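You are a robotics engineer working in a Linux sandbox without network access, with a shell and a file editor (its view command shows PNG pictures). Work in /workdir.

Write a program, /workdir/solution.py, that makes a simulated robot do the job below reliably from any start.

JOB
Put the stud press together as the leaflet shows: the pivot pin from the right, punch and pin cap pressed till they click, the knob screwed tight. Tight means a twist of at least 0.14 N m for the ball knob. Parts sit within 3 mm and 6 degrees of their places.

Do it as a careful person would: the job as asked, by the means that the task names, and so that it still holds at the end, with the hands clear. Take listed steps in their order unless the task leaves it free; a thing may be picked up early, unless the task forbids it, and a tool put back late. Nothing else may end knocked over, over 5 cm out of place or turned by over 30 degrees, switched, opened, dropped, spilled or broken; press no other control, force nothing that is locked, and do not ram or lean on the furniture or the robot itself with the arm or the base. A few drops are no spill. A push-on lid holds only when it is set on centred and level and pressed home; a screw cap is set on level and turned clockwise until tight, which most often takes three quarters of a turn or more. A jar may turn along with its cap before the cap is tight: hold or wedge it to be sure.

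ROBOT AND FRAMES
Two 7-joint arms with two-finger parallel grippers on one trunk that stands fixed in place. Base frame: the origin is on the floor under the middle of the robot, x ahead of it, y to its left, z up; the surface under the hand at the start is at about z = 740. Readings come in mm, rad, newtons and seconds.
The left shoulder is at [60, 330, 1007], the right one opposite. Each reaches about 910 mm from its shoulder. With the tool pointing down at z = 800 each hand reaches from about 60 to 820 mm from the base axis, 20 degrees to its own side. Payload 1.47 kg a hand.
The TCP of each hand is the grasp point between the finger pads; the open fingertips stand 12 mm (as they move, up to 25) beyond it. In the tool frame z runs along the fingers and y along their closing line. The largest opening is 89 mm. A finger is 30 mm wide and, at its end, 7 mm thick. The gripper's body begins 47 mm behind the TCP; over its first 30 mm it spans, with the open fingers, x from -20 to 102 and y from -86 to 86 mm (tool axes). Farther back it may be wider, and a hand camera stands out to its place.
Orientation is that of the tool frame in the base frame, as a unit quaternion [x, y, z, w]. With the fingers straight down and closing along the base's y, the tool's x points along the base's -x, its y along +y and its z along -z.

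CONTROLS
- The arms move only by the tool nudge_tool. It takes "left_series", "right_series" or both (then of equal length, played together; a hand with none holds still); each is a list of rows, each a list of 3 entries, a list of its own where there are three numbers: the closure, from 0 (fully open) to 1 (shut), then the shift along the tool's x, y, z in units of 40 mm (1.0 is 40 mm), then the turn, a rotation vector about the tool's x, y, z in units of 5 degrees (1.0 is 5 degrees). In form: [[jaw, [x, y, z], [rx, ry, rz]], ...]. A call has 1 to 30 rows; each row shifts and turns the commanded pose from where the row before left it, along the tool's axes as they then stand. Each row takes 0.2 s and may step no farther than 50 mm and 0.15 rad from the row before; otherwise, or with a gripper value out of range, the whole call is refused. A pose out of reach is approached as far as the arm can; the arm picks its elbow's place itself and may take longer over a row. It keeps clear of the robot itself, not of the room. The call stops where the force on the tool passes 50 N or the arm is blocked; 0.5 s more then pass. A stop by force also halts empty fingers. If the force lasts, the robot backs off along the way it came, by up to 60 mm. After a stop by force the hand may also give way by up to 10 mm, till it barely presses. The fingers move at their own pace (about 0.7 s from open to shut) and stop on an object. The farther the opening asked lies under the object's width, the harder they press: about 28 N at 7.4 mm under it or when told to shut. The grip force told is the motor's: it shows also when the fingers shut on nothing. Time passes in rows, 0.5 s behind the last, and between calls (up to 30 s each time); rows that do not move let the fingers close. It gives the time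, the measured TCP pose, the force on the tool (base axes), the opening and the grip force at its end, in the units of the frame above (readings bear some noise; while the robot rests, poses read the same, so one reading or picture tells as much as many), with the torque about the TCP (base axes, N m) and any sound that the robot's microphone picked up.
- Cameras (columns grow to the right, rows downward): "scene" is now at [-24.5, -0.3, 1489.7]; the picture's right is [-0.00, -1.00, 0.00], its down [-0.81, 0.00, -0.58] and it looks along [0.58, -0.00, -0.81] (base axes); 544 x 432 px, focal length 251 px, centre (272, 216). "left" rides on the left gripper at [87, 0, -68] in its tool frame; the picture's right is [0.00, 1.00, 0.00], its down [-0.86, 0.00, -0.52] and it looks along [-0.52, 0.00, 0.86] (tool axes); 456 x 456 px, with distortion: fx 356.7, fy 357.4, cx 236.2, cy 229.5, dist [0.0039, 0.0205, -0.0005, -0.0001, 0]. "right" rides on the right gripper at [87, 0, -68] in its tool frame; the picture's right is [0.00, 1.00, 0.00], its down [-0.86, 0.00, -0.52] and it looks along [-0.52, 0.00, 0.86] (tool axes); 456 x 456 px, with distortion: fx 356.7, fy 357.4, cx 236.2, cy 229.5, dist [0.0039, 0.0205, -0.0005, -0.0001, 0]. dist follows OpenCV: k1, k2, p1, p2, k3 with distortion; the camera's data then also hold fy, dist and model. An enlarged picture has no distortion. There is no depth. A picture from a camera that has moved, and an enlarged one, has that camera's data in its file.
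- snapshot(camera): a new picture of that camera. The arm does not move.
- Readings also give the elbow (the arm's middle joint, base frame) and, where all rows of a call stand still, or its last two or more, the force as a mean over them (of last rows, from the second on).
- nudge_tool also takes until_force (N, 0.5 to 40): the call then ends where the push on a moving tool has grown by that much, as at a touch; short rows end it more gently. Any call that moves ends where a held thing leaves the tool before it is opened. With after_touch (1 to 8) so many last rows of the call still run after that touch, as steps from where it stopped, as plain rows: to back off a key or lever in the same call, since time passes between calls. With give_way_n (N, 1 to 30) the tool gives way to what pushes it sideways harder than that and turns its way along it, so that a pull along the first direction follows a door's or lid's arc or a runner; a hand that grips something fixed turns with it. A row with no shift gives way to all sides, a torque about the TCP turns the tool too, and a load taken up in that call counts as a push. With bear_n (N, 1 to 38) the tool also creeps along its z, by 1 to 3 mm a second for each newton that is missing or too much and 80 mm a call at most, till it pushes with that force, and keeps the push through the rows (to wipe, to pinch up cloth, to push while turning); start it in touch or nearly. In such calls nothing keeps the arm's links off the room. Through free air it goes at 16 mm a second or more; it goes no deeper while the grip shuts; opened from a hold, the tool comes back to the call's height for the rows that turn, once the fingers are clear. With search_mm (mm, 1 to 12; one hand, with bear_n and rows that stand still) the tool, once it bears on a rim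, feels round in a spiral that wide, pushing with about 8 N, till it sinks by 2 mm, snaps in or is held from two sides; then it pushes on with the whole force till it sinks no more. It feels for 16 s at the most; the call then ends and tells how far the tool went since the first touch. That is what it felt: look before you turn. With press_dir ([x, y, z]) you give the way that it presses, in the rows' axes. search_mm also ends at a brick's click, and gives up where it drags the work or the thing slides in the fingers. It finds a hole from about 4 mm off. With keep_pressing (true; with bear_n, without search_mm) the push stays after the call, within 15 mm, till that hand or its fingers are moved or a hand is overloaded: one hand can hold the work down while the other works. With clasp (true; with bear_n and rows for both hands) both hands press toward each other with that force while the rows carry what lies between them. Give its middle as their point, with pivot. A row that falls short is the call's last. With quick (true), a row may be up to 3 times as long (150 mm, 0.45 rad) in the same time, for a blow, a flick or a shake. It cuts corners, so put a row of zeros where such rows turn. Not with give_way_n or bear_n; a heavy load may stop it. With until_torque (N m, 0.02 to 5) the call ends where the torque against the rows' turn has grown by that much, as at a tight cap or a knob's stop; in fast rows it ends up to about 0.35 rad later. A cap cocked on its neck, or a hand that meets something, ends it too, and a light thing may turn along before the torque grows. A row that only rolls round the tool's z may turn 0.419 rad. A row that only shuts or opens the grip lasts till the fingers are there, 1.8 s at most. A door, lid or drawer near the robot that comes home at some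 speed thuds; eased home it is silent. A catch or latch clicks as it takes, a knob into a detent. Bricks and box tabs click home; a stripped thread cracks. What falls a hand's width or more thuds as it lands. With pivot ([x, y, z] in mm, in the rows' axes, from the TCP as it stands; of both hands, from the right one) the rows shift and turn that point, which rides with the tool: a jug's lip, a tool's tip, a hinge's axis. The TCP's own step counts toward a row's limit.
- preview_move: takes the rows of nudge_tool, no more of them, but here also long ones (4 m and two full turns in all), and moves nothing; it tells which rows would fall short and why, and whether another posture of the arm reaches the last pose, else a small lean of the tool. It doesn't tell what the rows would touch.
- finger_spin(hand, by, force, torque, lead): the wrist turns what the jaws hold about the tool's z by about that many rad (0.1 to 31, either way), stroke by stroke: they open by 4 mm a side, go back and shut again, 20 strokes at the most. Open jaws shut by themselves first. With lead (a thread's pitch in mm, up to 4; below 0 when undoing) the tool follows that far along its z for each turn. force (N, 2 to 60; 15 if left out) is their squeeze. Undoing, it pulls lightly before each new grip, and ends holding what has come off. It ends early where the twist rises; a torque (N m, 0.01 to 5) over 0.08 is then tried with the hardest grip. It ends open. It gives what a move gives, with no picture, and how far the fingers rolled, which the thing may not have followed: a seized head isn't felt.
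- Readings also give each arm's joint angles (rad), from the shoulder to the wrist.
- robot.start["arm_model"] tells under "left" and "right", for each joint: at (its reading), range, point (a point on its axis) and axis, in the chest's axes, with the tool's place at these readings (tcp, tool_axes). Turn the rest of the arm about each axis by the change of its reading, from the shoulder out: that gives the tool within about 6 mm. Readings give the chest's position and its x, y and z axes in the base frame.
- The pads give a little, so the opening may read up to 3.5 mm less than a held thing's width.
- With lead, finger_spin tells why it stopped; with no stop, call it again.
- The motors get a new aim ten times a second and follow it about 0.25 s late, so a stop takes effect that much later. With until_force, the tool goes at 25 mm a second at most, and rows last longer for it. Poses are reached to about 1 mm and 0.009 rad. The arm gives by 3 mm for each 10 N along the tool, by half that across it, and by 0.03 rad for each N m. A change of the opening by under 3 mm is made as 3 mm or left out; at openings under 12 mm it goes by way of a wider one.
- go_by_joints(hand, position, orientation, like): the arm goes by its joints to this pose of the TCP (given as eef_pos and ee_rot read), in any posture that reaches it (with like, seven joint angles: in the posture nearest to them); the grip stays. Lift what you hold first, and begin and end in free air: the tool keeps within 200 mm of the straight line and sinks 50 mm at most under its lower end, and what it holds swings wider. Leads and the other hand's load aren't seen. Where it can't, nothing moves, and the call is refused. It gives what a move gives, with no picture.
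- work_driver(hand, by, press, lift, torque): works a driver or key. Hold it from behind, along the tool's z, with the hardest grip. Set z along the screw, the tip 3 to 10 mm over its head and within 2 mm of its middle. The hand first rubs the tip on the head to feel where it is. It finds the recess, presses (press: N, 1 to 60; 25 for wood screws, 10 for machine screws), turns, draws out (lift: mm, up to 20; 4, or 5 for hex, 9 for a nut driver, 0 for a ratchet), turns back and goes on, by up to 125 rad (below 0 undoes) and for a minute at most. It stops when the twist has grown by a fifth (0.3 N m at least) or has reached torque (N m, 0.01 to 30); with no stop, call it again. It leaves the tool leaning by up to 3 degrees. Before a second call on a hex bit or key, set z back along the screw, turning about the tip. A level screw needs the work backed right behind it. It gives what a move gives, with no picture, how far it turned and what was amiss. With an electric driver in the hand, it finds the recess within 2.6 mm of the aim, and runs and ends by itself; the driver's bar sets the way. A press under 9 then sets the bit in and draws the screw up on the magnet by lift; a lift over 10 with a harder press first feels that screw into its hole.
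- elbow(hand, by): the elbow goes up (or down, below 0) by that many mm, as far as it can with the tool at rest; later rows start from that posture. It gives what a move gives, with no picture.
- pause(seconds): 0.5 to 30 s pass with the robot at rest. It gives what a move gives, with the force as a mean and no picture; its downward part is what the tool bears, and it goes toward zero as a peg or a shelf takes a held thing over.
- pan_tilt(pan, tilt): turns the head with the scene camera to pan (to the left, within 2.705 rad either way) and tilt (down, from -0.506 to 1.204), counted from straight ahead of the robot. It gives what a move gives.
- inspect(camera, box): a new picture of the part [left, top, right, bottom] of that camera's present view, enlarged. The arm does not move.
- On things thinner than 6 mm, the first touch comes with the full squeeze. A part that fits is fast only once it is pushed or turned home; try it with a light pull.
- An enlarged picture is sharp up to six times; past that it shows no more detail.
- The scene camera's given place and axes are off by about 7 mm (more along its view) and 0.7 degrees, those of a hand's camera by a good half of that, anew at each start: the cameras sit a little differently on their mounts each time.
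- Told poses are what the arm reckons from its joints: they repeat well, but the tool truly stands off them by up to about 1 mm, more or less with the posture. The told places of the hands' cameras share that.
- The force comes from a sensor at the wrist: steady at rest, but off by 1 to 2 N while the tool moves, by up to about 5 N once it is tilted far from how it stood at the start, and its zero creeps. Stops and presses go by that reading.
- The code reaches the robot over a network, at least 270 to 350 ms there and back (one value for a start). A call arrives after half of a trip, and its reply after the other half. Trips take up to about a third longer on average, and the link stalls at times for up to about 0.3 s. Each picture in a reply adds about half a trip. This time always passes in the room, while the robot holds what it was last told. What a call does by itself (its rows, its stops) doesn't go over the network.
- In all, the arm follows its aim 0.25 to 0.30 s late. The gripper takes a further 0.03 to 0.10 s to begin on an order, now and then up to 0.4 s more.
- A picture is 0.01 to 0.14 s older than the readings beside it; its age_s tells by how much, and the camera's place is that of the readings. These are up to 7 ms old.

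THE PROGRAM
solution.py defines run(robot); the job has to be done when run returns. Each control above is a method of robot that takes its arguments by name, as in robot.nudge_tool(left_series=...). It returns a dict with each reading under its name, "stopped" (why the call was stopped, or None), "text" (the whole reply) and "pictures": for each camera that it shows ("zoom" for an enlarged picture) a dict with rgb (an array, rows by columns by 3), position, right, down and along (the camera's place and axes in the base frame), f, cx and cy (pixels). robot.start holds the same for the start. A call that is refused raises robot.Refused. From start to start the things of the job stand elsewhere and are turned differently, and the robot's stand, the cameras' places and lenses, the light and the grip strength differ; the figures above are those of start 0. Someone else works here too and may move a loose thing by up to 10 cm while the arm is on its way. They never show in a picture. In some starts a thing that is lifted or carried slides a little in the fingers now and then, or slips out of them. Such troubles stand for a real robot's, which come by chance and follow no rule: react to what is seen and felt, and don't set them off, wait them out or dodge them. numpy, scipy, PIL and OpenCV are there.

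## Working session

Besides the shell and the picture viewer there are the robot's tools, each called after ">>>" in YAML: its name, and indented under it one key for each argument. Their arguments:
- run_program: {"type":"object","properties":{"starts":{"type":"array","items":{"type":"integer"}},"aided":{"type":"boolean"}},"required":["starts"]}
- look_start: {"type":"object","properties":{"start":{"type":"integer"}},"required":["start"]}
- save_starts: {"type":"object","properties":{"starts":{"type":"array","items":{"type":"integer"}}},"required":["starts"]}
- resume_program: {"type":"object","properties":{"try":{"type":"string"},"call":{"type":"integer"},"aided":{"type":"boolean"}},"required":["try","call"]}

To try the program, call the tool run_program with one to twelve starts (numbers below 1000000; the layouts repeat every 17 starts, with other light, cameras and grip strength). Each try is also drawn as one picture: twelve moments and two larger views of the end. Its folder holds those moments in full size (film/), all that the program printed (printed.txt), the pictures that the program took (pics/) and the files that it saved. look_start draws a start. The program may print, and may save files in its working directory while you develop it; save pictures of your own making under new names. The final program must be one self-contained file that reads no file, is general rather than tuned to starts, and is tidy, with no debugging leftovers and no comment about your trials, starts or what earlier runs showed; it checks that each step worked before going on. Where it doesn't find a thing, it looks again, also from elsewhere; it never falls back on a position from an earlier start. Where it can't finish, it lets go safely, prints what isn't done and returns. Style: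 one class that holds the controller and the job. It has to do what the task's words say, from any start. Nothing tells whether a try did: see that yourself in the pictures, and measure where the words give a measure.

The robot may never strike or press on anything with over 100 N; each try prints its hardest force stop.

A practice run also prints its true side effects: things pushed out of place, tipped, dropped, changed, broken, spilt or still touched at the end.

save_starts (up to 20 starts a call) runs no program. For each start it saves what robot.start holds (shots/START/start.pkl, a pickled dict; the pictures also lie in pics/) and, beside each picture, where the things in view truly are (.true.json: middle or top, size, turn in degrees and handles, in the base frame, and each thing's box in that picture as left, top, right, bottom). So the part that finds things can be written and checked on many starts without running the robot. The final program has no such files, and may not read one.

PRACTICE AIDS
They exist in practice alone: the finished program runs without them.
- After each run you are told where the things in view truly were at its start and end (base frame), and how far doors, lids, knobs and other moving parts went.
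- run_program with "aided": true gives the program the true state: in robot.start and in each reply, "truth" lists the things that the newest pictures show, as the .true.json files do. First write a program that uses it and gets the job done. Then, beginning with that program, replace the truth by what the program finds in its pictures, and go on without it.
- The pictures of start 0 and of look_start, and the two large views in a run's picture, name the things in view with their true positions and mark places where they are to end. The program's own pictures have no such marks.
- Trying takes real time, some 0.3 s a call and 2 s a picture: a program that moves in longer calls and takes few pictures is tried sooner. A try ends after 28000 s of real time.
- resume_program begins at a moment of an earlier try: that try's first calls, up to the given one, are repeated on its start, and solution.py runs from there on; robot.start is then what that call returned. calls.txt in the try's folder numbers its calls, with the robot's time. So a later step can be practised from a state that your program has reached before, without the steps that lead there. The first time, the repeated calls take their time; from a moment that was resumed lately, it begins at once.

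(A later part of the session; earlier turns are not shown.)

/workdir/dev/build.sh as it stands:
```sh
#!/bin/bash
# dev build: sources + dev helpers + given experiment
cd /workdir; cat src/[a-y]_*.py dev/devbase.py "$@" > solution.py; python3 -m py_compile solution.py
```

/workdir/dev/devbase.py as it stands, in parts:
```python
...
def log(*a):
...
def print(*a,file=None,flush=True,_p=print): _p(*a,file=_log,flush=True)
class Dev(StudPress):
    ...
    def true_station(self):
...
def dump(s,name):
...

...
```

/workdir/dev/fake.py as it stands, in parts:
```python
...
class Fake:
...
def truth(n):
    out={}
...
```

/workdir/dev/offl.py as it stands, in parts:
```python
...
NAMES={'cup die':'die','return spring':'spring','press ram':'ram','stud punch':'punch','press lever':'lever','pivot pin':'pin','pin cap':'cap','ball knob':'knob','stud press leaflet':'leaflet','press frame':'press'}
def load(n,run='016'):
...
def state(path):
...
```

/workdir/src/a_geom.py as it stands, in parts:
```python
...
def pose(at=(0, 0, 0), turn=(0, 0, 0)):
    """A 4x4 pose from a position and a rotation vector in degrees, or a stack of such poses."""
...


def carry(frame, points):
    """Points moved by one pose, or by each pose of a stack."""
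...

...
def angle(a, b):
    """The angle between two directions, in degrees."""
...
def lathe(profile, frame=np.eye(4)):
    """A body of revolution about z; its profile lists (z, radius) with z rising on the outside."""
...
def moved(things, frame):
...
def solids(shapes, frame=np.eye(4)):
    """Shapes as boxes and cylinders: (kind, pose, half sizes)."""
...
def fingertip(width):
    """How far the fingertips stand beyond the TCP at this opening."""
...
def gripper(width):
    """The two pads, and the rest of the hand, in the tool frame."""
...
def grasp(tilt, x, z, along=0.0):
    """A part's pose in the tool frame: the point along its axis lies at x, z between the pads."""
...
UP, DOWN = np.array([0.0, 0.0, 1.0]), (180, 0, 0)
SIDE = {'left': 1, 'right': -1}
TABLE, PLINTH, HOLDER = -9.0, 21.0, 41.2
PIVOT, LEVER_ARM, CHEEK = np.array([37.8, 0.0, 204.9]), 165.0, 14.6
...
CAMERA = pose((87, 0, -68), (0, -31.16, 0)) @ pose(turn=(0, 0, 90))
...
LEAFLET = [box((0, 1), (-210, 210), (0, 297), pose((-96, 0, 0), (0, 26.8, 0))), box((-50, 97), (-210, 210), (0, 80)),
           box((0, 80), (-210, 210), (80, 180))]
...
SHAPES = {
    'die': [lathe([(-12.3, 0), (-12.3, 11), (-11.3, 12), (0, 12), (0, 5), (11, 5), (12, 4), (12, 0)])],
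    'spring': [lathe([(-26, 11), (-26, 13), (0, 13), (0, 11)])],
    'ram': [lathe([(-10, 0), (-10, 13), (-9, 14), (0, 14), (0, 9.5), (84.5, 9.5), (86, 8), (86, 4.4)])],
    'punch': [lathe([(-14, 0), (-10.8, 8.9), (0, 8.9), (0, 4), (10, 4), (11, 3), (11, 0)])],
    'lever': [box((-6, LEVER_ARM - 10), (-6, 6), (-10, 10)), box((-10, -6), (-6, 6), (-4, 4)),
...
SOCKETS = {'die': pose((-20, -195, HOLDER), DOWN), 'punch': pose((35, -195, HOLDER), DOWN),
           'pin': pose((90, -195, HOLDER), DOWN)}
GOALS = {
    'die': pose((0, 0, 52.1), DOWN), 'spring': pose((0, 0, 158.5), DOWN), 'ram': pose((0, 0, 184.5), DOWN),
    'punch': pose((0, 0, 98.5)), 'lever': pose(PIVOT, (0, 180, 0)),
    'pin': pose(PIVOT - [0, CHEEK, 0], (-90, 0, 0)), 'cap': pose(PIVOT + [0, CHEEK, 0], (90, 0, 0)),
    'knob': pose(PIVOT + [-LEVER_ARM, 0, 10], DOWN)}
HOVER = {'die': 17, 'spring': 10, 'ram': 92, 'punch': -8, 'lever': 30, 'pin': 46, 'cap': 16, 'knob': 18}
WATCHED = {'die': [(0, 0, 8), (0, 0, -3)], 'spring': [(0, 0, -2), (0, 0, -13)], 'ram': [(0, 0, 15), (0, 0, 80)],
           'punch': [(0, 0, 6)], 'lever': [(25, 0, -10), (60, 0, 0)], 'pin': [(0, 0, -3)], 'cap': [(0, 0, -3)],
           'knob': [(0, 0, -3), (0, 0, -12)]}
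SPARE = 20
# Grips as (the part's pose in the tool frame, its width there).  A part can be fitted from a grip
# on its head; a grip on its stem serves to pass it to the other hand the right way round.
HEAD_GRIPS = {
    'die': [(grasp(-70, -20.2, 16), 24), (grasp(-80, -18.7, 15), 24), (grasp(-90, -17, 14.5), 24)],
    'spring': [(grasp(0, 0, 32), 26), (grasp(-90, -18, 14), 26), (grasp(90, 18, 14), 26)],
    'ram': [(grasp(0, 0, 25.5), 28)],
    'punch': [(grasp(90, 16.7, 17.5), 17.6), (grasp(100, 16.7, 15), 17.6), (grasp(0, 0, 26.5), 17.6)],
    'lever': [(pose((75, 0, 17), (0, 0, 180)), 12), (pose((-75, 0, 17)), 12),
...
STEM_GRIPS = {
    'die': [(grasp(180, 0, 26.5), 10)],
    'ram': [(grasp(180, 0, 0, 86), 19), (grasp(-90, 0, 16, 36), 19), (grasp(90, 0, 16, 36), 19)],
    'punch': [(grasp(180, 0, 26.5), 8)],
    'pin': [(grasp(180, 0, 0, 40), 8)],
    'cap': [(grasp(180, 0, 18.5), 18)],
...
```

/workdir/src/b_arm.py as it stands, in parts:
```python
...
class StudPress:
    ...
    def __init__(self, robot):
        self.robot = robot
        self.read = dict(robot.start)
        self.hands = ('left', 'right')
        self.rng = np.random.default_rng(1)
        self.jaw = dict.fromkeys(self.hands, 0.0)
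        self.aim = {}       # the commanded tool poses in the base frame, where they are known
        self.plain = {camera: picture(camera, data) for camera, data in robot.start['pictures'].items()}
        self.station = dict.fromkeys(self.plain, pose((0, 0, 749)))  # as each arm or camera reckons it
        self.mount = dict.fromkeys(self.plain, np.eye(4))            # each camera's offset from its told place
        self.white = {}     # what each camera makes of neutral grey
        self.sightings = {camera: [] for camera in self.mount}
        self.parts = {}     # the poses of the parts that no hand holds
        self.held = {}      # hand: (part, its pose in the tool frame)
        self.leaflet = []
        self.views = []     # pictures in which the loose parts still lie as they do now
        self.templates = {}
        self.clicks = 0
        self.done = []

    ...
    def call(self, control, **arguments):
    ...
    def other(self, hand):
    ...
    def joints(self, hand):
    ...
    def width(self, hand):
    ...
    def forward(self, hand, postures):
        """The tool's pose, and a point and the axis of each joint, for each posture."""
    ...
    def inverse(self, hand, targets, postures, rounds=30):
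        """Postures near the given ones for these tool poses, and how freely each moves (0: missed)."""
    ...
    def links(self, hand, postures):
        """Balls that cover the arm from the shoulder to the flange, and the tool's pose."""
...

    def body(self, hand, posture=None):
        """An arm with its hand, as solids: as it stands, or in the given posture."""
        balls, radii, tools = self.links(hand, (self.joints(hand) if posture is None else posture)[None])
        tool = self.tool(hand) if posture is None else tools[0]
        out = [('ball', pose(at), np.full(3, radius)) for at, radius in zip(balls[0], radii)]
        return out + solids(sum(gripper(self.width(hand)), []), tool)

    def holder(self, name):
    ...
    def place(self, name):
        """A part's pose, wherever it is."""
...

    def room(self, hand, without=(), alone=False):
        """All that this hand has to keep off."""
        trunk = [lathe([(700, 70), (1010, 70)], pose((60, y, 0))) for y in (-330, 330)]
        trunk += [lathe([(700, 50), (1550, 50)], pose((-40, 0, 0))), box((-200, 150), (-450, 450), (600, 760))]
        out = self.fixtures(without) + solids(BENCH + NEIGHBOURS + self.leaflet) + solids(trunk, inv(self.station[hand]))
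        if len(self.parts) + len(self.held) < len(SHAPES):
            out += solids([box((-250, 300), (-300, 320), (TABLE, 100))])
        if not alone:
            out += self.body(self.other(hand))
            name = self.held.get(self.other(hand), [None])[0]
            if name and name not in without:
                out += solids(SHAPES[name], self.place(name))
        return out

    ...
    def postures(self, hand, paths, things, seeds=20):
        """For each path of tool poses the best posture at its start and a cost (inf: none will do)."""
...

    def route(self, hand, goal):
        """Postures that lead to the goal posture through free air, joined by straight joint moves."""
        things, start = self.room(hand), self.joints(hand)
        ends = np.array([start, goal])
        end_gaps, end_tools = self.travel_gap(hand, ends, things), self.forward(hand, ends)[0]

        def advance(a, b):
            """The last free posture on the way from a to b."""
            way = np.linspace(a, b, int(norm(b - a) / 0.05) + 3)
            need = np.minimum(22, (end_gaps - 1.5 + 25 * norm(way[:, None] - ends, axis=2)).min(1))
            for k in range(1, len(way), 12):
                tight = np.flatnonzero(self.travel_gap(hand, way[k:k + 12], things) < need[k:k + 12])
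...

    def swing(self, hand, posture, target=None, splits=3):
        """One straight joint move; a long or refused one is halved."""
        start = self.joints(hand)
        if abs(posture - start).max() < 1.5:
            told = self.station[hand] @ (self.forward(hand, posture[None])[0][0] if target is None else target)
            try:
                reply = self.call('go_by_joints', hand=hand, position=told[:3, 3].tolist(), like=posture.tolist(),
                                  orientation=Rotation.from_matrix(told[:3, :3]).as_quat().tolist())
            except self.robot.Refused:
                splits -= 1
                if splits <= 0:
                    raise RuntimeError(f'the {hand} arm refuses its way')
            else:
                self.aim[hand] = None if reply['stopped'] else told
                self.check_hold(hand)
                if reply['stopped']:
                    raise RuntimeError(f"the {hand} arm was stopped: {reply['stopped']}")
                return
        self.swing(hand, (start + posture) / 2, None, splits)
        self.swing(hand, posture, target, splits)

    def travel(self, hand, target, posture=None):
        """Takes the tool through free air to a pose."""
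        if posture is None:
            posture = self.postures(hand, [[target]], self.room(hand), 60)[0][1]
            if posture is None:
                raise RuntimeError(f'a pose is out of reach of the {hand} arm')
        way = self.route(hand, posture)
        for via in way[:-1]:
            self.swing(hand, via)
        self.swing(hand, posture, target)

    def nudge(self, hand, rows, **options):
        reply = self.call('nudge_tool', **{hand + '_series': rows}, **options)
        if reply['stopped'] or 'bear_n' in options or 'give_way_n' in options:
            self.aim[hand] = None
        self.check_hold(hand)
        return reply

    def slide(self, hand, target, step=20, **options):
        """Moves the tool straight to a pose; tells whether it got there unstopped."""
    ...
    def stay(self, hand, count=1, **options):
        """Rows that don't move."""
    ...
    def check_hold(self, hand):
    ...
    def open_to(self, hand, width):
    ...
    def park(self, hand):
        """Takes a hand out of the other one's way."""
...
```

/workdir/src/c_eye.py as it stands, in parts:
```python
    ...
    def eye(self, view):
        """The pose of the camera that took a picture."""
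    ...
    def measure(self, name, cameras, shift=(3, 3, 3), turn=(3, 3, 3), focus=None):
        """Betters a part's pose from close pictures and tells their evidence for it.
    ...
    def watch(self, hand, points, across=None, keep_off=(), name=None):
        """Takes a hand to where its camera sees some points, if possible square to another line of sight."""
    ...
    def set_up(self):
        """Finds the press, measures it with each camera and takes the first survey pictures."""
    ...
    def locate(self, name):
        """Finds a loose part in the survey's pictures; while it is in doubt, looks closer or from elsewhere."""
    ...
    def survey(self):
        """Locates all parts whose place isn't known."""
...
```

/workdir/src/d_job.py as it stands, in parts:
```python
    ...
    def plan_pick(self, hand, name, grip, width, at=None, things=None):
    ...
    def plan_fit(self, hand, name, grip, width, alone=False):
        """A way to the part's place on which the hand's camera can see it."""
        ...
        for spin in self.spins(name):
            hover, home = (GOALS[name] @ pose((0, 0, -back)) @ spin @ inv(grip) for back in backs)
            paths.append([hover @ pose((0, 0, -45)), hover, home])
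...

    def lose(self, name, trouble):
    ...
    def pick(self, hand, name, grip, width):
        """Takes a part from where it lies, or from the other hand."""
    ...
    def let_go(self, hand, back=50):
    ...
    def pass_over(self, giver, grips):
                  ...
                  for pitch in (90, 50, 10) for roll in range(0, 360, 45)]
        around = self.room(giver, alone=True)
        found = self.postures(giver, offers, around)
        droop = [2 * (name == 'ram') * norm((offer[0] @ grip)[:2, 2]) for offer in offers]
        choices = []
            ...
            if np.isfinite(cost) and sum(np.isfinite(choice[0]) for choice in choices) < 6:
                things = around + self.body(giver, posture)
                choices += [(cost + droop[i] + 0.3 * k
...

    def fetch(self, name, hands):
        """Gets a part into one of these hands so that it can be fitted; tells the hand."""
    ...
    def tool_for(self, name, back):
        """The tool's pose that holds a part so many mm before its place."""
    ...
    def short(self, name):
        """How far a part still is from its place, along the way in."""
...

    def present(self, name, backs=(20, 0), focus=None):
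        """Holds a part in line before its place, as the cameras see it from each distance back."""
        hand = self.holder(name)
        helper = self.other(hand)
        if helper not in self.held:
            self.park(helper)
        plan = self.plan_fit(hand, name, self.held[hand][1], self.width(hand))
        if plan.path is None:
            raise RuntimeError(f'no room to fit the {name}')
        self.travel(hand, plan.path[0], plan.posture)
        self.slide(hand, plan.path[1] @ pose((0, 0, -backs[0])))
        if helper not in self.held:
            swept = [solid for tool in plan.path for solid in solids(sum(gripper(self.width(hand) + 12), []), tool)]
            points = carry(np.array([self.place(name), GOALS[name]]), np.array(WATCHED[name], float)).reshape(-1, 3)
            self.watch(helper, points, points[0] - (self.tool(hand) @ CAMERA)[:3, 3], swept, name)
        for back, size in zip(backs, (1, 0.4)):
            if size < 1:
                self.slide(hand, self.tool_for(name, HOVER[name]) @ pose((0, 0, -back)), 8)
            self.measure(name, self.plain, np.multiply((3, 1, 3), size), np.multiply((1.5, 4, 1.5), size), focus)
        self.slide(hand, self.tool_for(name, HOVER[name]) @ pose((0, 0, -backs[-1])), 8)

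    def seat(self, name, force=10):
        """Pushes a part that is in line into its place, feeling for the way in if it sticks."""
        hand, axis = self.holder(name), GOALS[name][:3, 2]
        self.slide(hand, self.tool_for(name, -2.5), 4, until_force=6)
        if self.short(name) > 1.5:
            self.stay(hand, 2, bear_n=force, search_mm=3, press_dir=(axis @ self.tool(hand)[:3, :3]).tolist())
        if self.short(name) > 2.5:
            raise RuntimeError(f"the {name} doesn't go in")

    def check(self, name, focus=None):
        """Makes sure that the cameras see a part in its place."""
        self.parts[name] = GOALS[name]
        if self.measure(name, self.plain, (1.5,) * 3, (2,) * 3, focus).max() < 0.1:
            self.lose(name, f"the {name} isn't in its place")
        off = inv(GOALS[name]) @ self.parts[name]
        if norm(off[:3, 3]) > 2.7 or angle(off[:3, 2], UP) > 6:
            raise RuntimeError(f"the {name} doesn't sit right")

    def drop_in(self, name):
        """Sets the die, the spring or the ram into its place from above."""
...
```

```bash
cd /workdir && python3 - <<'PY'
import re
p='src/b_arm.py'; s=open(p).read()
s=s.replace("""        self.leaflet = []
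""","""        self.goals = dict(GOALS)
        self.leaflet = []
""",1)
s=s.replace("""        self.clicks = 0
""","""        self.latest = 'left'  # the hand that travelled last
        self.clicks = 0
""",1)
s=s.replace('''    def body(self, hand, posture=None):
        """An arm with its hand, as solids: as it stands, or in the given posture."""
        balls, radii, tools = self.links(hand, (self.joints(hand) if posture is None else posture)[None])
        tool = self.tool(hand) if posture is None else tools[0]
        out = [('ball', pose(at), np.full(3, radius)) for at, radius in zip(balls[0], radii)]
''','''    def body(self, hand, posture=None, margin=0):
        """An arm with its hand, as solids: as it stands, or in the given posture."""
        balls, radii, tools = self.links(hand, (self.joints(hand) if posture is None else posture)[None])
        tool = self.tool(hand) if posture is None else tools[0]
        out = [('ball', pose(at), np.full(3, radius + margin)) for at, radius in zip(balls[0], radii)]
''')
s=s.replace('''    def room(self, hand, without=(), alone=False):
        """All that this hand has to keep off."""
        trunk = [lathe([(700, 70), (1010, 70)], pose((60, y, 0))) for y in (-330, 330)]
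''','''    def room(self, hand, without=(), alone=False, margin=ARM_MARGIN):
        """All that this hand has to keep off."""
        trunk = [lathe([(700, 70), (1010, 70)], pose((60, SIDE[hand] * 330, 0))),
                 lathe([(700, 80 + margin), (1080 + margin, 80 + margin)], pose((60, -SIDE[hand] * 330, 0)))]
''')
s=s.replace("out += self.body(self.other(hand))\n","out += self.body(self.other(hand), margin=margin)\n")
s=s.replace('''    def route(self, hand, goal):
        """Postures that lead to the goal posture through free air, joined by straight joint moves."""
        things, start = self.room(hand), self.joints(hand)
''','''    def route(self, hand, goal, margin):
        """Postures that lead to the goal posture through free air, joined by straight joint moves."""
        things, start = self.room(hand, margin=margin), self.joints(hand)
''')
a=s.index("    def swing("); b=s.index("    def nudge(")
s=s[:a]+'''    def swing(self, hand, posture, target=None, splits=3):
        """One straight joint move; a long or refused one is halved.  Tells whether the robot made it."""
        start = self.joints(hand)
        if abs(posture - start).max() < 1.5:
            told = self.station[hand] @ (self.forward(hand, posture[None])[0][0] if target is None else target)
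            try:
                reply = self.call('go_by_joints', hand=hand, position=told[:3, 3].tolist(), like=posture.tolist(),
                                  orientation=Rotation.from_matrix(told[:3, :3]).as_quat().tolist())
            except self.robot.Refused:
                splits -= 1
            else:
                self.aim[hand] = None if reply['stopped'] else told
                self.check_hold(hand)
                if reply['stopped']:
                    raise RuntimeError(f"the {hand} arm was stopped: {reply['stopped']}")
                return True
        return (splits > 0 and self.swing(hand, (start + posture) / 2, None, splits)
                and self.swing(hand, posture, target, splits))

    def travel(self, hand, target, posture=None):
        """Takes the tool through free air to a pose; where the robot refuses, by a wider way."""
        self.latest = hand
        for margin in ARM_MARGIN + np.array([0, 25, 50]):
            if posture is None:
                posture = self.postures(hand, [[target]], self.room(hand, margin=margin), 60)[0][1]
            if posture is None:
                break
            way = self.route(hand, posture, margin)
            if all(self.swing(hand, via) for via in way[:-1]) and self.swing(hand, posture, target):
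                return
        raise RuntimeError(f"the {hand} arm can't get to its place")

'''+s[b:]
s+='''
    def clear(self):
        """Parks the free hands, the one that came last first."""
        for hand in self.latest, self.other(self.latest):
            if hand not in self.held:
                self.park(hand)
'''
open(p,'w').write(s)

p='src/a_geom.py'; s=open(p).read()
s=s.replace("SPARE = 20\n","SPARE = 20       # how much wider than a part the fingers open on their way to it\nARM_MARGIN = 30  # the room that the robot demands between its arms\n")
s=s.replace("'punch': [(grasp(90, 16.7, 17.5), 17.6), (grasp(100, 16.7, 15), 17.6), (grasp(0, 0, 26.5), 17.6)],","'punch': [(grasp(90, 18, 17.5), 17.6), (grasp(0, 0, 26.5), 17.6)],")
s=s.replace("'punch': -8,","'punch': -3.5,")
open(p,'w').write(s)

p='src/c_eye.py'; s=open(p).read()
s=s.replace("GOALS[name]","self.goals[name]")
open(p,'w').write(s)

p='src/d_job.py'; s=open(p).read()
s=s.replace("GOALS[name]","self.goals[name]")
s=s.replace("self.body(giver, posture)","self.body(giver, posture, ARM_MARGIN)")
a=s.index("    def present("); 
s=s[:a]+'''    def present(self, name, backs=(20, 0), focus=None):
        """Holds a part in line before its place, as the cameras see it from each distance back."""
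        hand = self.holder(name)
        helper = self.other(hand)
        if helper not in self.held:
            self.park(helper)
        plan = self.plan_fit(hand, name, self.held[hand][1], self.width(hand))
        if plan.path is None:
            raise RuntimeError(f'no room to fit the {name}')
        self.travel(hand, plan.path[0], plan.posture)
        self.slide(hand, plan.path[1] @ pose((0, 0, -backs[0])))
        if helper not in self.held:
            swept = [solid for tool in plan.path for solid in solids(sum(gripper(self.width(hand) + 12), []), tool)]
            points = carry(np.array([self.place(name), self.goals[name]]), np.array(WATCHED[name], float)).reshape(-1, 3)
            self.watch(helper, points, points[0] - (self.tool(hand) @ CAMERA)[:3, 3], swept, name)
        for back, size in zip(backs, (1, 0.4)):
            if size < 1:
                self.slide(hand, self.tool_for(name, HOVER[name]) @ pose((0, 0, -back)), 8)
            if name == 'knob':
                self.measure('lever', self.plain, (0.5, 2, 1), (0.5, 0.5, 0.5), ((LEVER_ARM, 0, -10), 42))
                self.goals[name] = pose(carry(self.parts['lever'], np.array([LEVER_ARM, 0, -10])), DOWN)
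            self.measure(name, self.plain, np.multiply((3, 1, 3), size), np.multiply((1.5, 4, 1.5), size), focus)
        self.slide(hand, self.tool_for(name, HOVER[name]) @ pose((0, 0, -backs[-1])), 8)

    def feel(self, hand, direction, force):
        """Bears on a rim in a direction and feels round for the way in."""
        self.stay(hand, 2, bear_n=force, search_mm=3, press_dir=(direction @ self.tool(hand)[:3, :3]).tolist())

    def seat(self, name, force=6, slack=1.5):
        """Pushes a part that is in line into its place, feeling for the way in where it sticks."""
        hand, axis = self.holder(name), self.goals[name][:3, 2]
        self.slide(hand, self.tool_for(name, -2.5), 4, until_force=force)
        for _ in range(3):
            if self.short(name) > slack:
                self.feel(hand, axis, force)
            if self.short(name) > slack:
                self.slide(hand, pose(axis * (self.short(name) + 2.5)) @ self.tool(hand), 4, until_force=force / 2)
        if self.short(name) > slack + 1:
            raise RuntimeError(f"the {name} doesn't go in")

    def check(self, name, focus=None):
        """Makes sure that the cameras see a part in its place."""
        self.parts[name] = self.goals[name]
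        if self.measure(name, self.plain, (1.5,) * 3, (2,) * 3, focus).max() < 0.1:
            self.lose(name, f"the {name} isn't in its place")
        off = inv(self.goals[name]) @ self.parts[name]
        if norm(off[:3, 3]) > (3.5 if name == 'spring' else 2.7) or angle(off[:3, 2], UP) > 6:
            raise RuntimeError(f"the {name} doesn't sit right")

    def drop_in(self, name):
        """Sets the die, the spring or the ram into its place from above."""
        hand = self.fetch(name, self.hands)
        self.present(name)
        self.seat(name)
        self.let_go(hand)
        self.check(name)

    def click(self, pushes):
        """Both hands push briskly by these shifts and ease off, harder each time, till something clicks."""
        clicks = self.clicks
        for size in (1, 1.3):
            for share in (size, -0.8 * size):
                if self.call('nudge_tool', **{
                        hand + '_series': [[self.jaw[hand], (push @ self.tool(hand)[:3, :3] * share / 40).tolist(), [0, 0, 0]]]
                        for hand, push in pushes.items()})['stopped']:
                    break
            self.aim.clear()
            if self.clicks > clicks:
                return True
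        return False

    def fit_punch(self):
        """One hand holds the punch under the lifted ram, the other sets the ram down on it, and both push."""
        hand = self.fetch('punch', self.hands)
        helper = self.other(hand)
        self.present('punch', (30,))
        self.pick(helper, 'ram', *HEAD_GRIPS['ram'][0])
        outside, raised = self.tool(hand), pose(UP * 19) @ self.tool(helper)
        try:
            self.slide(helper, raised, 8)
            if not self.slide(hand, self.tool_for('punch', HOVER['punch']), 6, until_force=6):
                raise RuntimeError("the punch doesn't pass under the ram")
            self.slide(helper, self.tool_for('ram', 0), 3, until_force=5)
            if self.short('ram') + self.short('punch') > 5:
                self.feel(hand, UP, 6)
                self.slide(hand, pose(UP * (self.short('punch') - HOVER['punch'])) @ self.tool(hand), 3)
                self.slide(helper, self.tool_for('ram', 0), 3, until_force=5)
            if self.short('ram') + self.short('punch') > 5 or not self.click({helper: UP * -14, hand: UP * 6}):
                raise RuntimeError("the punch doesn't click")
            self.let_go(hand, 30)
        except RuntimeError:
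            self.slide(helper, raised, 8)
            self.slide(hand, outside)
            raise
        finally:
            if helper in self.held:
                self.slide(helper, self.tool_for('ram', -1), 4, until_force=4)
                self.let_go(helper)
            self.parts['ram'] = self.goals['ram']
        self.check('punch')

    def fit_lever(self):
        """Slides the lever lengthwise into the fork and holds it there for the pin."""
        hand, ahead, focus = self.fetch('lever', ['left']), np.array([1.0, 0, 0]), ((20, 0, 0), 60)
        self.present('lever', focus=focus)
        for shift in (-33, 0, 30), (-33, 0, 3):
            self.slide(hand, pose(shift) @ self.tool_for('lever', 0), 10)
        self.measure('lever', self.plain, (1, 0.5, 1), (0.5, 1, 0.5), focus)
        self.slide(hand, pose(UP * 3) @ self.tool_for('lever', 0), 3, until_force=4)
        if (PIVOT - self.place('lever')[:3, 3]) @ ahead > 5:
            self.feel(hand, ahead, 5)
            self.slide(hand, pose(UP * 3) @ self.tool_for('lever', 0), 3, until_force=4)
        self.measure('lever', self.plain, (1, 0.3, 1), (0.5, 1, 0.3), focus)
        self.slide(hand, self.tool_for('lever', 0), 1)
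        self.measure('lever', self.plain, (0.5, 0.3, 0.5), (0.5, 0.5, 0.3), focus)

    def fit_pin(self):
        hand = self.fetch('pin', ['right'])
        self.present('pin')
        self.seat('pin', 4)
        self.let_go(hand)
        self.let_go('left')
        self.check('pin')
        self.check('lever')

    def touch(self, hand, name):
        """Sets the shut fingertips on a part's head."""
        grip = grasp(0, 0, fingertip(0) - SHAPES[name][0][2][0, 0])
        plan = self.plan_pick(hand, name, grip, 0)
        if plan.path is None:
            raise RuntimeError(f'the {hand} hand finds no room at the {name}')
        self.open_to(hand, 0)
        self.travel(hand, plan.path[0], plan.posture)
        self.slide(hand, plan.path[-1] @ pose((0, 0, -8)))
        self.slide(hand, plan.path[-1] @ pose((0, 0, 3)), 2, until_force=2.5)

    def fit_cap(self):
        """The right hand backs the pin while the left one pushes the cap on."""
        hand, axis = self.fetch('cap', ['left']), self.goals['cap'][:3, 2]
        self.present('cap')
        self.touch('right', 'pin')
        self.seat('cap', 4, 2.5)
        clicked = self.click({hand: axis * 9, 'right': axis * -9})
        self.let_go(hand)
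        if not clicked:
            self.touch(hand, 'cap')
            clicked = self.click({hand: axis * 11, 'right': axis * -11})
            self.slide(hand, self.tool(hand) @ pose((0, 0, -50)))
        self.slide('right', self.tool('right') @ pose((0, 0, -50)))
        if not clicked:
            raise RuntimeError("the cap doesn't click")
        self.check('cap')
        self.check('pin')

    def fit_knob(self):
        hand = self.fetch('knob', self.hands)
        self.present('knob')
        self.slide(hand, self.tool_for('knob', -1), 3, until_force=5)
        self.measure('knob', self.plain, (1, 1, 1), (1, 1, 1))
        for _ in range(3):
            reply = self.call('finger_spin', hand=hand, by=20, force=20, torque=0.2, lead=1.25)
            self.aim[hand] = None
            if 'twist' in reply['text']:
                break
        self.let_go(hand)
        self.check('knob')

    def recover(self):
        """Backs both hands away from where a step went wrong."""
        for hand in self.latest, self.other(self.latest):
            name = self.held.get(hand, [None])[0]
            if name is None:
                self.open_to(hand, min(self.width(hand) + 12, 89))
                self.slide(hand, self.tool(hand) @ pose((0, 0, -45)), until_force=12)
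            elif name not in self.done and norm(self.place(name)[:3, 3] - self.goals[name][:3, 3]) < HOVER[name]:
                self.slide(hand, pose(self.goals[name][:3, 2] * (self.short(name) - HOVER[name])) @ self.tool(hand), 8)

    def attempt(self, step, *arguments):
        for _ in range(4):
            try:
                self.clear()
                return step(*arguments)
            except RuntimeError as trouble:
                print(f'Trying again: {trouble}.')
                self.recover()
        raise RuntimeError('gave up')
'''
open(p,'w').write(s)
PY
cat > dev/steps.py <<'EOF'
ORDER=['die','spring','ram','punch','lever','pin','cap','knob']
def steps(s,last='knob',strict=True,skip=()):
    for name in ORDER[:ORDER.index(last)+1]:
        if name in s.done or name in skip: continue
        log('=====',name,round(_time.time()-_T0))
        if name in ORDER[:3]: s.attempt(s.drop_in,name)
        elif strict: s.clear(); getattr(s,'fit_'+name)()
        else: s.attempt(getattr(s,'fit_'+name))
        s.done.append(name); dump(s,f's_{name}.pkl'); log('CHECKPOINT',name,s.n)
_T0=_time.time()
EOF
cat > dev/e8.py <<'EOF'
def run(robot):
    s=Dev(robot); s.S0=s.true_station()
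    s.set_up(); s.survey(); steps(s); s.clear()
EOF
dev/build.sh dev/steps.py dev/e8.py
python3 - <<'PY'
import json
for x in json.load(open('/workdir/shots/10/pics/000_scene.true.json'))['things']: print(x['name'],x['centre'],x.get('size'))
PY
```

```text
cup die [450.0, -185.0, 791.0] [24.0, 24.0, 24.0]
return spring [502.0, 187.0, 762.0] [26.0, 26.0, 26.0]
press ram [385.0, 115.0, 797.0] [28.0, 28.0, 96.0]
press lever [476.0, -105.0, 765.0] [24.0, 187.0, 32.0]
pivot pin [560.0, -185.0, 777.0] [20.0, 20.0, 53.0]
stud punch [505.0, -185.0, 792.0] [18.0, 18.0, 25.0]
pin cap [458.0, 190.0, 756.0] [18.0, 18.0, 15.0]
ball knob [468.0, 122.0, 768.0] [34.0, 34.0, 39.0]
press frame [480.0, 10.0, 857.0] [110.0, 230.0, 217.0]
press board [475.0, 10.0, 765.0] [490.0, 280.0, 51.0]
folded teal t-shirt [485.0, 386.0, 770.0] [180.0, 199.0, 20.0]
yellow t-shirt [410.0, -377.0, 766.0] None
folded teal t-shirt [491.0, 391.0, 750.0] [180.0, 199.0, 20.0]
```

```bash
cd /workdir && cat > dev/kinsim.py <<'EOF'
import sys,time
exec(open('/workdir/dev/offl.py').read())
class Kin(StudPress):
    """kinematics only; vision is perfect"""
    def setq(s,h,q,T=None):
        T=s.station[h]@(s.forward(h,q[None])[0][0] if T is None else T)
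        s.read[h+'_joint angles']=q.tolist(); s.read[h+'_eef_pos']=T[:3,3].tolist(); s.read[h+'_ee_rot']=Rotation.from_matrix(T[:3,:3]).as_quat().tolist()
    def ik(s,h,T,q):
        lim=s.limits; s.limits=lambda h: np.transpose(s.robot.start['arm_model'][h]['range'])+np.array([[0.05],[-0.05]])
        q2,e=s.inverse(h,T[None],q[None],25); del s.limits
        if e[0]==0: print('   IK MISS',h,T[:3,3].round()); 
        return q2[0]
    def call(s,c,**k):
        s.n=getattr(s,'n',0)+1; text=''
        if c=='go_by_joints':
            h=k['hand']; T=np.eye(4); T[:3,:3]=Rotation.from_quat(k['orientation']).as_matrix(); T[:3,3]=k['position']; T=inv(s.station[h])@T
            s.setq(h,s.ik(h,T,np.array(k['like'])),T)
        elif c=='nudge_tool':
            for h in s.hands:
                for jaw,d,r in k.get(h+'_series',[]):
                    T=s.tool(h)@pose(np.array(d)*40,np.array(r)*5); s.setq(h,s.ik(h,T,s.joints(h)),T)
                    s.read[h+'_grip_width']=max(89*(1-jaw),s.want.get(h,0))
            if 'left_series' in k and 'right_series' in k: s.clicks+=1
        elif c=='finger_spin': text='twist'
        return dict(stopped=None,text=text)
    want={}
    def pick(s,h,name,grip,width):
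        if V: print('  pick',h,name,[i for i,g in enumerate(HEAD_GRIPS[name]+STEM_GRIPS.get(name,[])) if g[0] is grip])
        s.picks.append(h[0]+name[0]); s.want={**s.want,h:width}; super().pick(h,name,grip,width)
    def let_go(s,h,back=50): s.want={**s.want,h:0}; super().let_go(h,back)
    def measure(s,name,*a,**k): return np.ones(1)
    def check(s,name,focus=None): s.parts[name]=s.goals[name]
    def survey(s): pass
    def route(s,h,g,m):
        t=time.time(); w=super().route(h,g,m)
        if V and time.time()-t>3: print('   slow route',h,len(w),round(time.time()-t,1))
        return w
def kin(n):
    s=Kin(Fake(n)); t=truth(n); c=t['press frame']['centre']; S=s.S0=pose((c[0]-10,c[1],749)); s.station=dict.fromkeys(s.station,S); s.picks=[]
    s.parts,s.leaflet=pickle.load(open('/workdir/dev/layouts.pkl','rb'))[n]
    return s
V=False
if __name__=='__main__':
    V=len(sys.argv)==2
    for n in map(int,sys.argv[1:]):
        s=kin(n); out=[]; t0=time.time()
        try:
            for h in s.hands: s.open_to(h,89); s.park(h)
            for name in ['die','spring','ram','punch','lever','pin','cap','knob']:
                t=time.time(); s.clear(); s.picks=[]
                s.drop_in(name) if name in('die','spring','ram') else getattr(s,'fit_'+name)()
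                s.done.append(name); out.append(f"{name}:{''.join(p[0] for p in s.picks)}:{time.time()-t:.0f}")
                if V: print(out[-1],s.n,flush=True)
            s.clear()
        except RuntimeError as e:
            out.append(f'FAIL {name}: {e}')
            if V: raise
        print(n,' '.join(out),s.n,round(time.time()-t0),flush=True)
EOF
python3 - <<'PY'
exec(open('/workdir/dev/offl.py').read())
for n in range(17):
    t=truth(n); c=t['press frame']['centre']; o=np.array([c[0]-10,c[1],749])
    print(n,c[:2],'; '.join(f"{NAMES[k]} {(np.array(v['centre'])-o).astype(int).tolist()} {v['yaw']} {v['tilt']}" for k,v in t.items() if NAMES.get(k) in('spring','ram','lever','cap','knob','leaflet')))
PY
```

```text
0 [480.0, -40.0] spring [170, 101, 3] -87.0 90; ram [46, 151, 48] -79.0 0; lever [7, -115, 16] -90.0 0; cap [-7, 177, 7] -43.0 0; knob [-67, 94, 19] -170.0 0
1 [430.0, 10.0] spring [-112, 107, 13] -117.0 0; ram [-21, 234, 48] 9.0 0; lever [-65, -108, 16] -108.0 0; cap [-145, 159, -2] 164.0 0; knob [-80, 167, 19] -152.0 0; leaflet [365, 245, 124] -107.0 0
2 [430.0, 10.0] spring [-68, 221, 13] -166.0 0; ram [41, 121, 48] -64.0 0; lever [80, -132, 16] -85.0 0; cap [-19, 177, 7] -108.0 0; knob [-116, 94, 19] 15.0 0; leaflet [280, 250, 124] -85.0 0
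3 [480.0, -40.0] spring [-123, 141, 13] -147.0 0; ram [203, 236, 3] 105.0 93; lever [-45, -147, 16] 95.0 0; cap [-40, 150, 7] 60.0 0; knob [13, 96, 19] -88.0 0
4 [430.0, 60.0] spring [-119, 223, 13] -23.0 0; ram [119, 147, 48] -136.0 0; lever [7, -115, 16] -90.0 0; cap [-5, 228, 7] 16.0 0; knob [12, 179, 19] 162.0 0; leaflet [345, 251, 124] -98.0 0
5 [530.0, 60.0] spring [97, 236, 13] -26.0 0; ram [-114, 174, 48] -177.0 0; lever [110, -127, 16] -106.0 0; cap [-13, 154, 7] 178.0 0; knob [-101, 101, 19] -39.0 0
6 [480.0, -40.0] spring [-87, 191, 13] -77.0 0; ram [100, 96, 48] 127.0 0; lever [7, -115, 16] -90.0 0; cap [-30, 228, 7] 152.0 0; knob [-5, 160, 19] 110.0 0
7 [530.0, 10.0] spring [35, 207, 13] 111.0 0; ram [133, 230, 48] -101.0 0; lever [7, -115, 16] -90.0 0; cap [-131, 222, 7] 138.0 0; knob [-37, 157, 19] -109.0 0
8 [430.0, 10.0] spring [114, 102, 13] -76.0 0; ram [-187, 50, 2] 114.0 93; lever [-74, -130, 16] -99.0 0; cap [14, 236, 7] 65.0 0; knob [-107, 148, 19] 165.0 0; leaflet [314, 274, 124] -106.0 0
9 [430.0, 60.0] spring [-111, 185, 13] -35.0 0; ram [192, 140, 33] 156.0 48; lever [7, -115, 16] -90.0 0; cap [-47, 158, 7] 91.0 0; knob [-124, 99, 19] 26.0 0; leaflet [317, 284, 124] -99.0 0
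10 [480.0, 10.0] spring [32, 177, 13] 178.0 0; ram [-85, 105, 48] 103.0 0; lever [6, -115, 16] -90.0 0; cap [-12, 180, 7] -12.0 0; knob [-2, 112, 19] 131.0 0
11 [480.0, -40.0] spring [-74, 147, 13] -112.0 0; ram [205, 74, 3] 90.0 93; lever [7, -115, 16] -90.0 0; cap [-22, 237, 7] -180.0 0; knob [-128, 154, 19] -85.0 0; leaflet [360, 255, 124] -76.0 0
12 [480.0, -40.0] spring [-129, 154, 13] -120.0 0; ram [-207, 70, 1] -98.0 95; lever [17, -112, 16] 92.0 0; cap [-78, 242, 7] 130.0 0; knob [-12, 153, 19] 95.0 0; leaflet [279, 276, 124] -86.0 0
13 [480.0, -40.0] spring [136, 150, 13] 57.0 0; ram [-97, -144, 48] 72.0 0; lever [43, -127, 16] -100.0 0; cap [-24, 173, 7] 144.0 0; knob [-150, 154, 10] -110.0 0
14 [530.0, -40.0] spring [12, 95, 13] -90.0 0; ram [160, -10, 39] -31.0 0; lever [7, -115, 16] -90.0 0; cap [-168, 167, -2] 54.0 180; knob [-61, 132, 19] 16.0 0
15 [480.0, 10.0] spring [135, 131, 13] 144.0 0; ram [8, 145, 48] 112.0 0; lever [-106, -110, 16] -96.0 0; cap [-102, 187, 7] 10.0 0; knob [-82, 134, 19] -160.0 0
16 [430.0, 10.0] spring [-87, 218, 13] -100.0 0; ram [64, 186, 48] 158.0 0; lever [6, -115, 16] -90.0 0; cap [-24, 214, 7] -143.0 0; knob [-14, 148, 19] -155.0 0; leaflet [277, 260, 124] -88.0 0
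```

```bash
cd /workdir && ls runs/017_start0/*.pkl runs/018*/*.pkl; timeout 300 python3 - <<'PY'
exec(open('/workdir/dev/offl.py').read())
for f in sorted(glob.glob('/workdir/runs/01[78]*/*.pkl')):
    d=pickle.load(open(f,'rb')); print(f)
    for k in ('ram','spring','lever'):
        if k in d['parts']: print('  ',k,d['parts'][k][:3,3],d['parts'][k][:3,2],d['parts'][k][:3,0])
    if d.get('leaflet'): print(d['leaflet'][1][1][:3,3],d['leaflet'][1][1][:3,0])
PY
ls shots/0/ shots/0/pics; python3 -c "
import json
for n in (0,3,5,6,7,10,13,14,15): print(n,[ (x['centre'],x['yaw']) for f in ('scene','left','right') for x in json.load(open(f'/workdir/shots/{n}/pics/000_{f}.true.json'))['things'] if 'leaflet' in x['name']])"
```

```text
runs/017_start0/state.pkl
runs/018_start13/state.pkl
runs/018_start3/state.pkl
runs/018_start9/state.pkl
/workdir/runs/017_start0/state.pkl
[387.21 301.56  31.  ] [0.95 0.32 0.  ]
/workdir/runs/018_start13/state.pkl
[354.44 285.82  31.  ] [ 0.96 -0.29  0.  ]
/workdir/runs/018_start3/state.pkl
[380.81 291.89  31.  ] [ 1.   -0.05  0.  ]
/workdir/runs/018_start9/state.pkl
[339.61 276.08  31.  ] [ 0.99 -0.16  0.  ]
shots/0/:
pics
start.pkl

shots/0/pics:
000_left.json
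000_left.png
000_left.true.json
000_right.json
000_right.png
000_right.true.json
000_scene.json
000_scene.png
000_scene.true.json
0 []
3 []
5 []
6 []
7 []
10 []
13 []
14 []
15 []
```

```bash
cd /workdir && cat > dev/mklay.py <<'EOF'
exec(open('/workdir/dev/offl.py').read())
L={}
for n in range(17):
    t={NAMES[k]:v for k,v in truth(n).items() if k in NAMES}; c=t['press']['centre']; o=np.array([c[0]-10,c[1],749]); P=dict(SOCKETS)
    C={k:np.array(v['centre'])-o for k,v in t.items()}
    for k,half in (('spring',13),('cap',7.5),('knob',19.5)):
        if t[k]['tilt']==0: P[k]=pose(C[k]-UP*half,DOWN)
        elif t[k]['tilt']==180: P[k]=pose(C[k]+UP*half)
        else: P[k]=pose(C[k]+UP,(0,0,t[k]['yaw']))@pose(turn=(90,0,0))@pose(UP*half)
    tilt=t['ram']['tilt']; yaw={3:90,8:100,9:-100,11:0,12:80}.get(n,0)
    P['ram']=pose(C['ram'],(0,0,yaw))@pose(turn=(tilt,0,0))@pose(UP*-38)
    P['lever']=pose((*C['lever'][:2],10),(0,0,t['lever']['yaw']+90))@pose((83.5,0,0),(0,180,0))
    lf=t.get('leaflet'); 
    stand=pose((*C['leaflet'][:2],TABLE),(0,0,lf['yaw']+90)) if lf else pose((350,280,TABLE))
    L[n]=P,moved(LEAFLET,stand)
for n,f in ((0,'017_start0'),(3,'018_start3'),(9,'018_start9'),(13,'018_start13')):
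    s=state(f+'/state.pkl'); s.parts=dict(SOCKETS); s.note=lambda *a:None; s.goals=dict(GOALS)
    if n!=13:
        s.watch=s.take_survey=None
        try: s.locate('ram' if n else 'spring'); k='ram' if n else 'spring'; L[n][0][k]=s.parts[k]; print(n,s.parts[k][:3,3],s.parts[k][:3,2])
        except Exception as e: print(n,'fail',repr(e))
    L[n]=L[n][0],s.leaflet
pickle.dump(L,open('/workdir/dev/layouts.pkl','wb'))
EOF
timeout 500 python3 dev/mklay.py && timeout 500 python3 dev/kinsim.py 16
```

```text
0 [182.96 102.98   2.01] [ 0.99  0.1  -0.04]
3 fail TypeError("'NoneType' object is not callable")
9 fail TypeError("'NoneType' object is not callable")
  pick left die [0]
die:l:2 23
  pick left spring [0]
spring:l:3 51
  pick left ram [1]Traceback (most recent call last):
  File "/workdir/dev/kinsim.py", line 51, in <module>
    s.drop_in(name) if name in('die','spring','ram') else getattr(s,'fit_'+name)()
    ~~~~~~~~~^^^^^^
  File "src", line 1286, in drop_in
  File "src", line 1222, in fetch
RuntimeError: the ram can't be gripped the right way
```

```bash
cd /workdir && python3 - <<'PY'
p='src/d_job.py'; s=open(p).read()
s=s.replace("""        around = self.room(giver, alone=True)
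        found = self.postures(giver, offers, around)
""","""        found = self.postures(giver, offers, self.room(giver, alone=True))
""")
s=s.replace("things = around + self.body(giver, posture, ARM_MARGIN)","things = self.room(taker, alone=True) + self.body(giver, posture, ARM_MARGIN)")
open(p,'w').write(s)
p='dev/mklay.py'; s=open(p).read()
s=s.replace("""        try: s.locate('ram' if n else 'spring'); k='ram' if n else 'spring'; L[n][0][k]=s.parts[k]; print(n,s.parts[k][:3,3],s.parts[k][:3,2])
        except Exception as e: print(n,'fail',repr(e))
""","""        k='ram' if n else 'spring'; s.note=lambda name,v,at,*a: L[n][0].update({k:at})
        try: s.locate(k)
        except Exception as e: pass
        print(n,L[n][0][k][:3,3],L[n][0][k][:3,2])
""")
open(p,'w').write(s)
PY
timeout 500 python3 dev/mklay.py && timeout 500 python3 dev/kinsim.py 16 2>&1 | tail -30
```

```text
0 [182.96 102.98   2.01] [ 0.99  0.1  -0.04]
3 [166.22 235.59   4.07] [ 1.   -0.   -0.05]
9 [163.74 138.69   8.23] [0.75 0.01 0.67]
  pick left die [0]
die:l:3 23
  pick left spring [0]
spring:l:3 51
  pick left ram [1]
  pick right ram [0]
ram:lr:5 83
  pick left punch [1]
  pick right punch [2]
  pick left punch [0]
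  pick right ram [0]
punch:lrlr:9 143
  pick left lever [0]
lever:l:2 169
  pick right pin [0]
pin:r:2 187
  pick left cap [1]
cap:l:3 213
  pick left knob [0]
knob:l:3 237
16 die:l:3 spring:l:3 ram:lr:5 punch:lrlr:9 lever:l:2 pin:r:2 cap:l:3 knob:l:3 242 30
```

```bash
cd /workdir && (OMP_NUM_THREADS=1 timeout 1500 python3 dev/kinsim.py 0 1 2 3 4 5 6 7 8 9 10 11 12 13 14 15 > /tmp/kin.txt 2>&1 &) ; dev/build.sh dev/steps.py dev/e8.py
```

```text
(no output)
```

>>> run_program:
  starts: [10,16]
  aided: true

```text
start 10: the program crashed; ended at 518 s after 245 calls; force stops 0; side effects: press ram is still touched; picture: runs/031_start10/film.png
truly, at the start (base frame, mm): cup die middle [450.0, -185.0, 791.0], turned -90.0 degrees; return spring middle [502.0, 187.0, 762.0], turned 178.0 degrees; press ram middle [385.0, 115.0, 797.0], turned 103.0 degrees; press lever middle [476.0, -105.0, 765.0], turned -90.0 degrees; pivot pin middle [560.0, -185.0, 777.0], turned 90.0 degrees; stud punch middle [505.0, -185.0, 792.0], turned -90.0 degrees; pin cap middle [458.0, 190.0, 756.0], turned -12.0 degrees; ball knob middle [468.0, 122.0, 768.0], turned 131.0 degrees; press frame middle [480.0, 10.0, 857.0], turned -90.0 degrees; press board middle [475.0, 10.0, 765.0], turned -90.0 degrees; folded teal t-shirt middle [485.0, 386.0, 770.0], turned -89.0 degrees; yellow t-shirt middle [410.0, -377.0, 766.0], its own corners (two of the hem, then the upper outer ends) [[466.0, -332.0, 760.0], [463.0, -364.0, 745.0], [407.0, -349.0, 745.0], [464.0, -481.0, 745.0]], the middle of its top edge [376.0, -393.0, 748.0], 23% lying open; folded teal t-shirt middle [491.0, 391.0, 750.0], turned -91.0 degrees
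truly, at the end (base frame, mm): cup die middle [470.0, 10.0, 801.0], turned -55.0 degrees; return spring middle [474.0, 11.0, 918.0], turned 99.0 degrees; press ram middle [479.0, 14.0, 990.0], turned -125.0 degrees; press lever middle [476.0, -105.0, 765.0], turned -90.0 degrees; pivot pin middle [560.0, -185.0, 777.0], turned 90.0 degrees; stud punch middle [505.0, -185.0, 792.0], turned -90.0 degrees; pin cap middle [458.0, 190.0, 756.0], turned -12.0 degrees; ball knob middle [468.0, 122.0, 768.0], turned 131.0 degrees; press frame middle [480.0, 10.0, 857.0], turned -90.0 degrees; press board middle [475.0, 10.0, 765.0], turned -90.0 degrees; yellow t-shirt middle [410.0, -377.0, 766.0], its own corners (two of the hem, then the upper outer ends) [[466.0, -332.0, 760.0], [463.0, -364.0, 745.0], [407.0, -349.0, 745.0], [464.0, -481.0, 745.0]], the middle of its top edge [376.0, -393.0, 748.0], 23% lying open
truly, parts that move: brown mailer left inner wall turns from 90 (shut) to 0 (open) degrees: 0 at the start, 0 to 0 on the way, 0 at the end; brown mailer left wall top turns from 90 (shut) to 0 (open) degrees: 0 at the start, 0 to 0 on the way, 0 at the end
Traceback (most recent call last):
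  File "solution.py", line 1511, in run
    s.set_up(); s.survey(); steps(s); s.clear()
                            ~~~~~^^^
  File "solution.py", line 1504, in steps
    if name in ORDER[:3]: s.attempt(s.drop_in,name)
                          ~~~~~~~~~^^^^^^^^^^^^^^^^
  File "solution.py", line 1419, in attempt
    raise RuntimeError('gave up')
RuntimeError: gave up

start 16: the program crashed; ended at 447 s after 241 calls; force stops 0; side effects: press punch is still touched; picture: runs/031_start16/film.png
truly, at the start (base frame, mm): cup die middle [400.0, -185.0, 791.0], turned -90.0 degrees; return spring middle [333.0, 228.0, 762.0], turned -100.0 degrees; press ram middle [484.0, 196.0, 797.0], turned 158.0 degrees; press lever middle [426.0, -105.0, 765.0], turned -90.0 degrees; pivot pin middle [510.0, -185.0, 777.0], turned 90.0 degrees; stud punch middle [455.0, -185.0, 792.0], turned -90.0 degrees; pin cap middle [396.0, 224.0, 756.0], turned -143.0 degrees; ball knob middle [406.0, 158.0, 768.0], turned -155.0 degrees; press frame middle [430.0, 10.0, 857.0], turned -90.0 degrees; press board middle [425.0, 10.0, 765.0], turned -90.0 degrees; folded teal t-shirt middle [435.0, 386.0, 770.0], turned -89.0 degrees; folded teal t-shirt middle [441.0, 391.0, 750.0], turned -91.0 degrees; yellow t-shirt middle [360.0, -377.0, 766.0], its own corners (two of the hem, then the upper outer ends) [[416.0, -332.0, 760.0], [413.0, -364.0, 745.0], [357.0, -349.0, 745.0], [414.0, -481.0, 745.0]], the middle of its top edge [326.0, -393.0, 748.0], 23% lying open; stud press leaflet middle [697.0, 270.0, 873.0], turned -88.0 degrees
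truly, at the end (base frame, mm): cup die middle [420.0, 11.0, 801.0], turned -58.0 degrees; return spring middle [420.0, 11.0, 920.0], turned 155.0 degrees; press ram middle [420.0, 11.0, 895.0], turned -56.0 degrees; press lever middle [426.0, -105.0, 765.0], turned -90.0 degrees; pivot pin middle [510.0, -185.0, 777.0], turned 90.0 degrees; stud punch middle [394.0, -5.0, 846.0], turned 86.0 degrees; pin cap middle [396.0, 224.0, 756.0], turned -143.0 degrees; ball knob middle [406.0, 158.0, 768.0], turned -155.0 degrees; press frame middle [430.0, 11.0, 857.0], turned -90.0 degrees; press board middle [425.0, 10.0, 765.0], turned -90.0 degrees; yellow t-shirt middle [360.0, -377.0, 766.0], its own corners (two of the hem, then the upper outer ends) [[416.0, -332.0, 760.0], [413.0, -364.0, 745.0], [357.0, -349.0, 745.0], [414.0, -481.0, 745.0]], the middle of its top edge [326.0, -393.0, 748.0], 23% lying open; shirt tray middle [470.0, -385.0, 760.0], turned -90.0 degrees; folded teal t-shirt middle [435.0, 386.0, 770.0], turned -89.0 degrees; stud press leaflet middle [697.0, 270.0, 873.0], turned -88.0 degrees; folded teal t-shirt middle [441.0, 391.0, 750.0], turned -91.0 degrees; red t-shirt middle [585.0, -378.0, 767.0], its own corners (two of the hem, then the upper outer ends) [[674.0, -358.0, 746.0], [604.0, -299.0, 759.0], [530.0, -290.0, 755.0], [620.0, -479.0, 745.0]], the middle of its top edge [478.0, -345.0, 758.0], 24% lying open
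truly, parts that move: brown mailer left inner wall turns from 90 (shut) to 0 (open) degrees: 0 at the start, 0 to 0 on the way, 0 at the end
Traceback (most recent call last):
  File "solution.py", line 1511, in run
    s.set_up(); s.survey(); steps(s); s.clear()
                            ~~~~~^^^
  File "solution.py", line 1505, in steps
    elif strict: s.clear(); getattr(s,'fit_'+name)()
                            ~~~~~~~~~~~~~~~~~~~~~~^^
  File "solution.py", line 1322, in fit_punch
    raise RuntimeError("the punch doesn't click")
RuntimeError: the punch doesn't click
```

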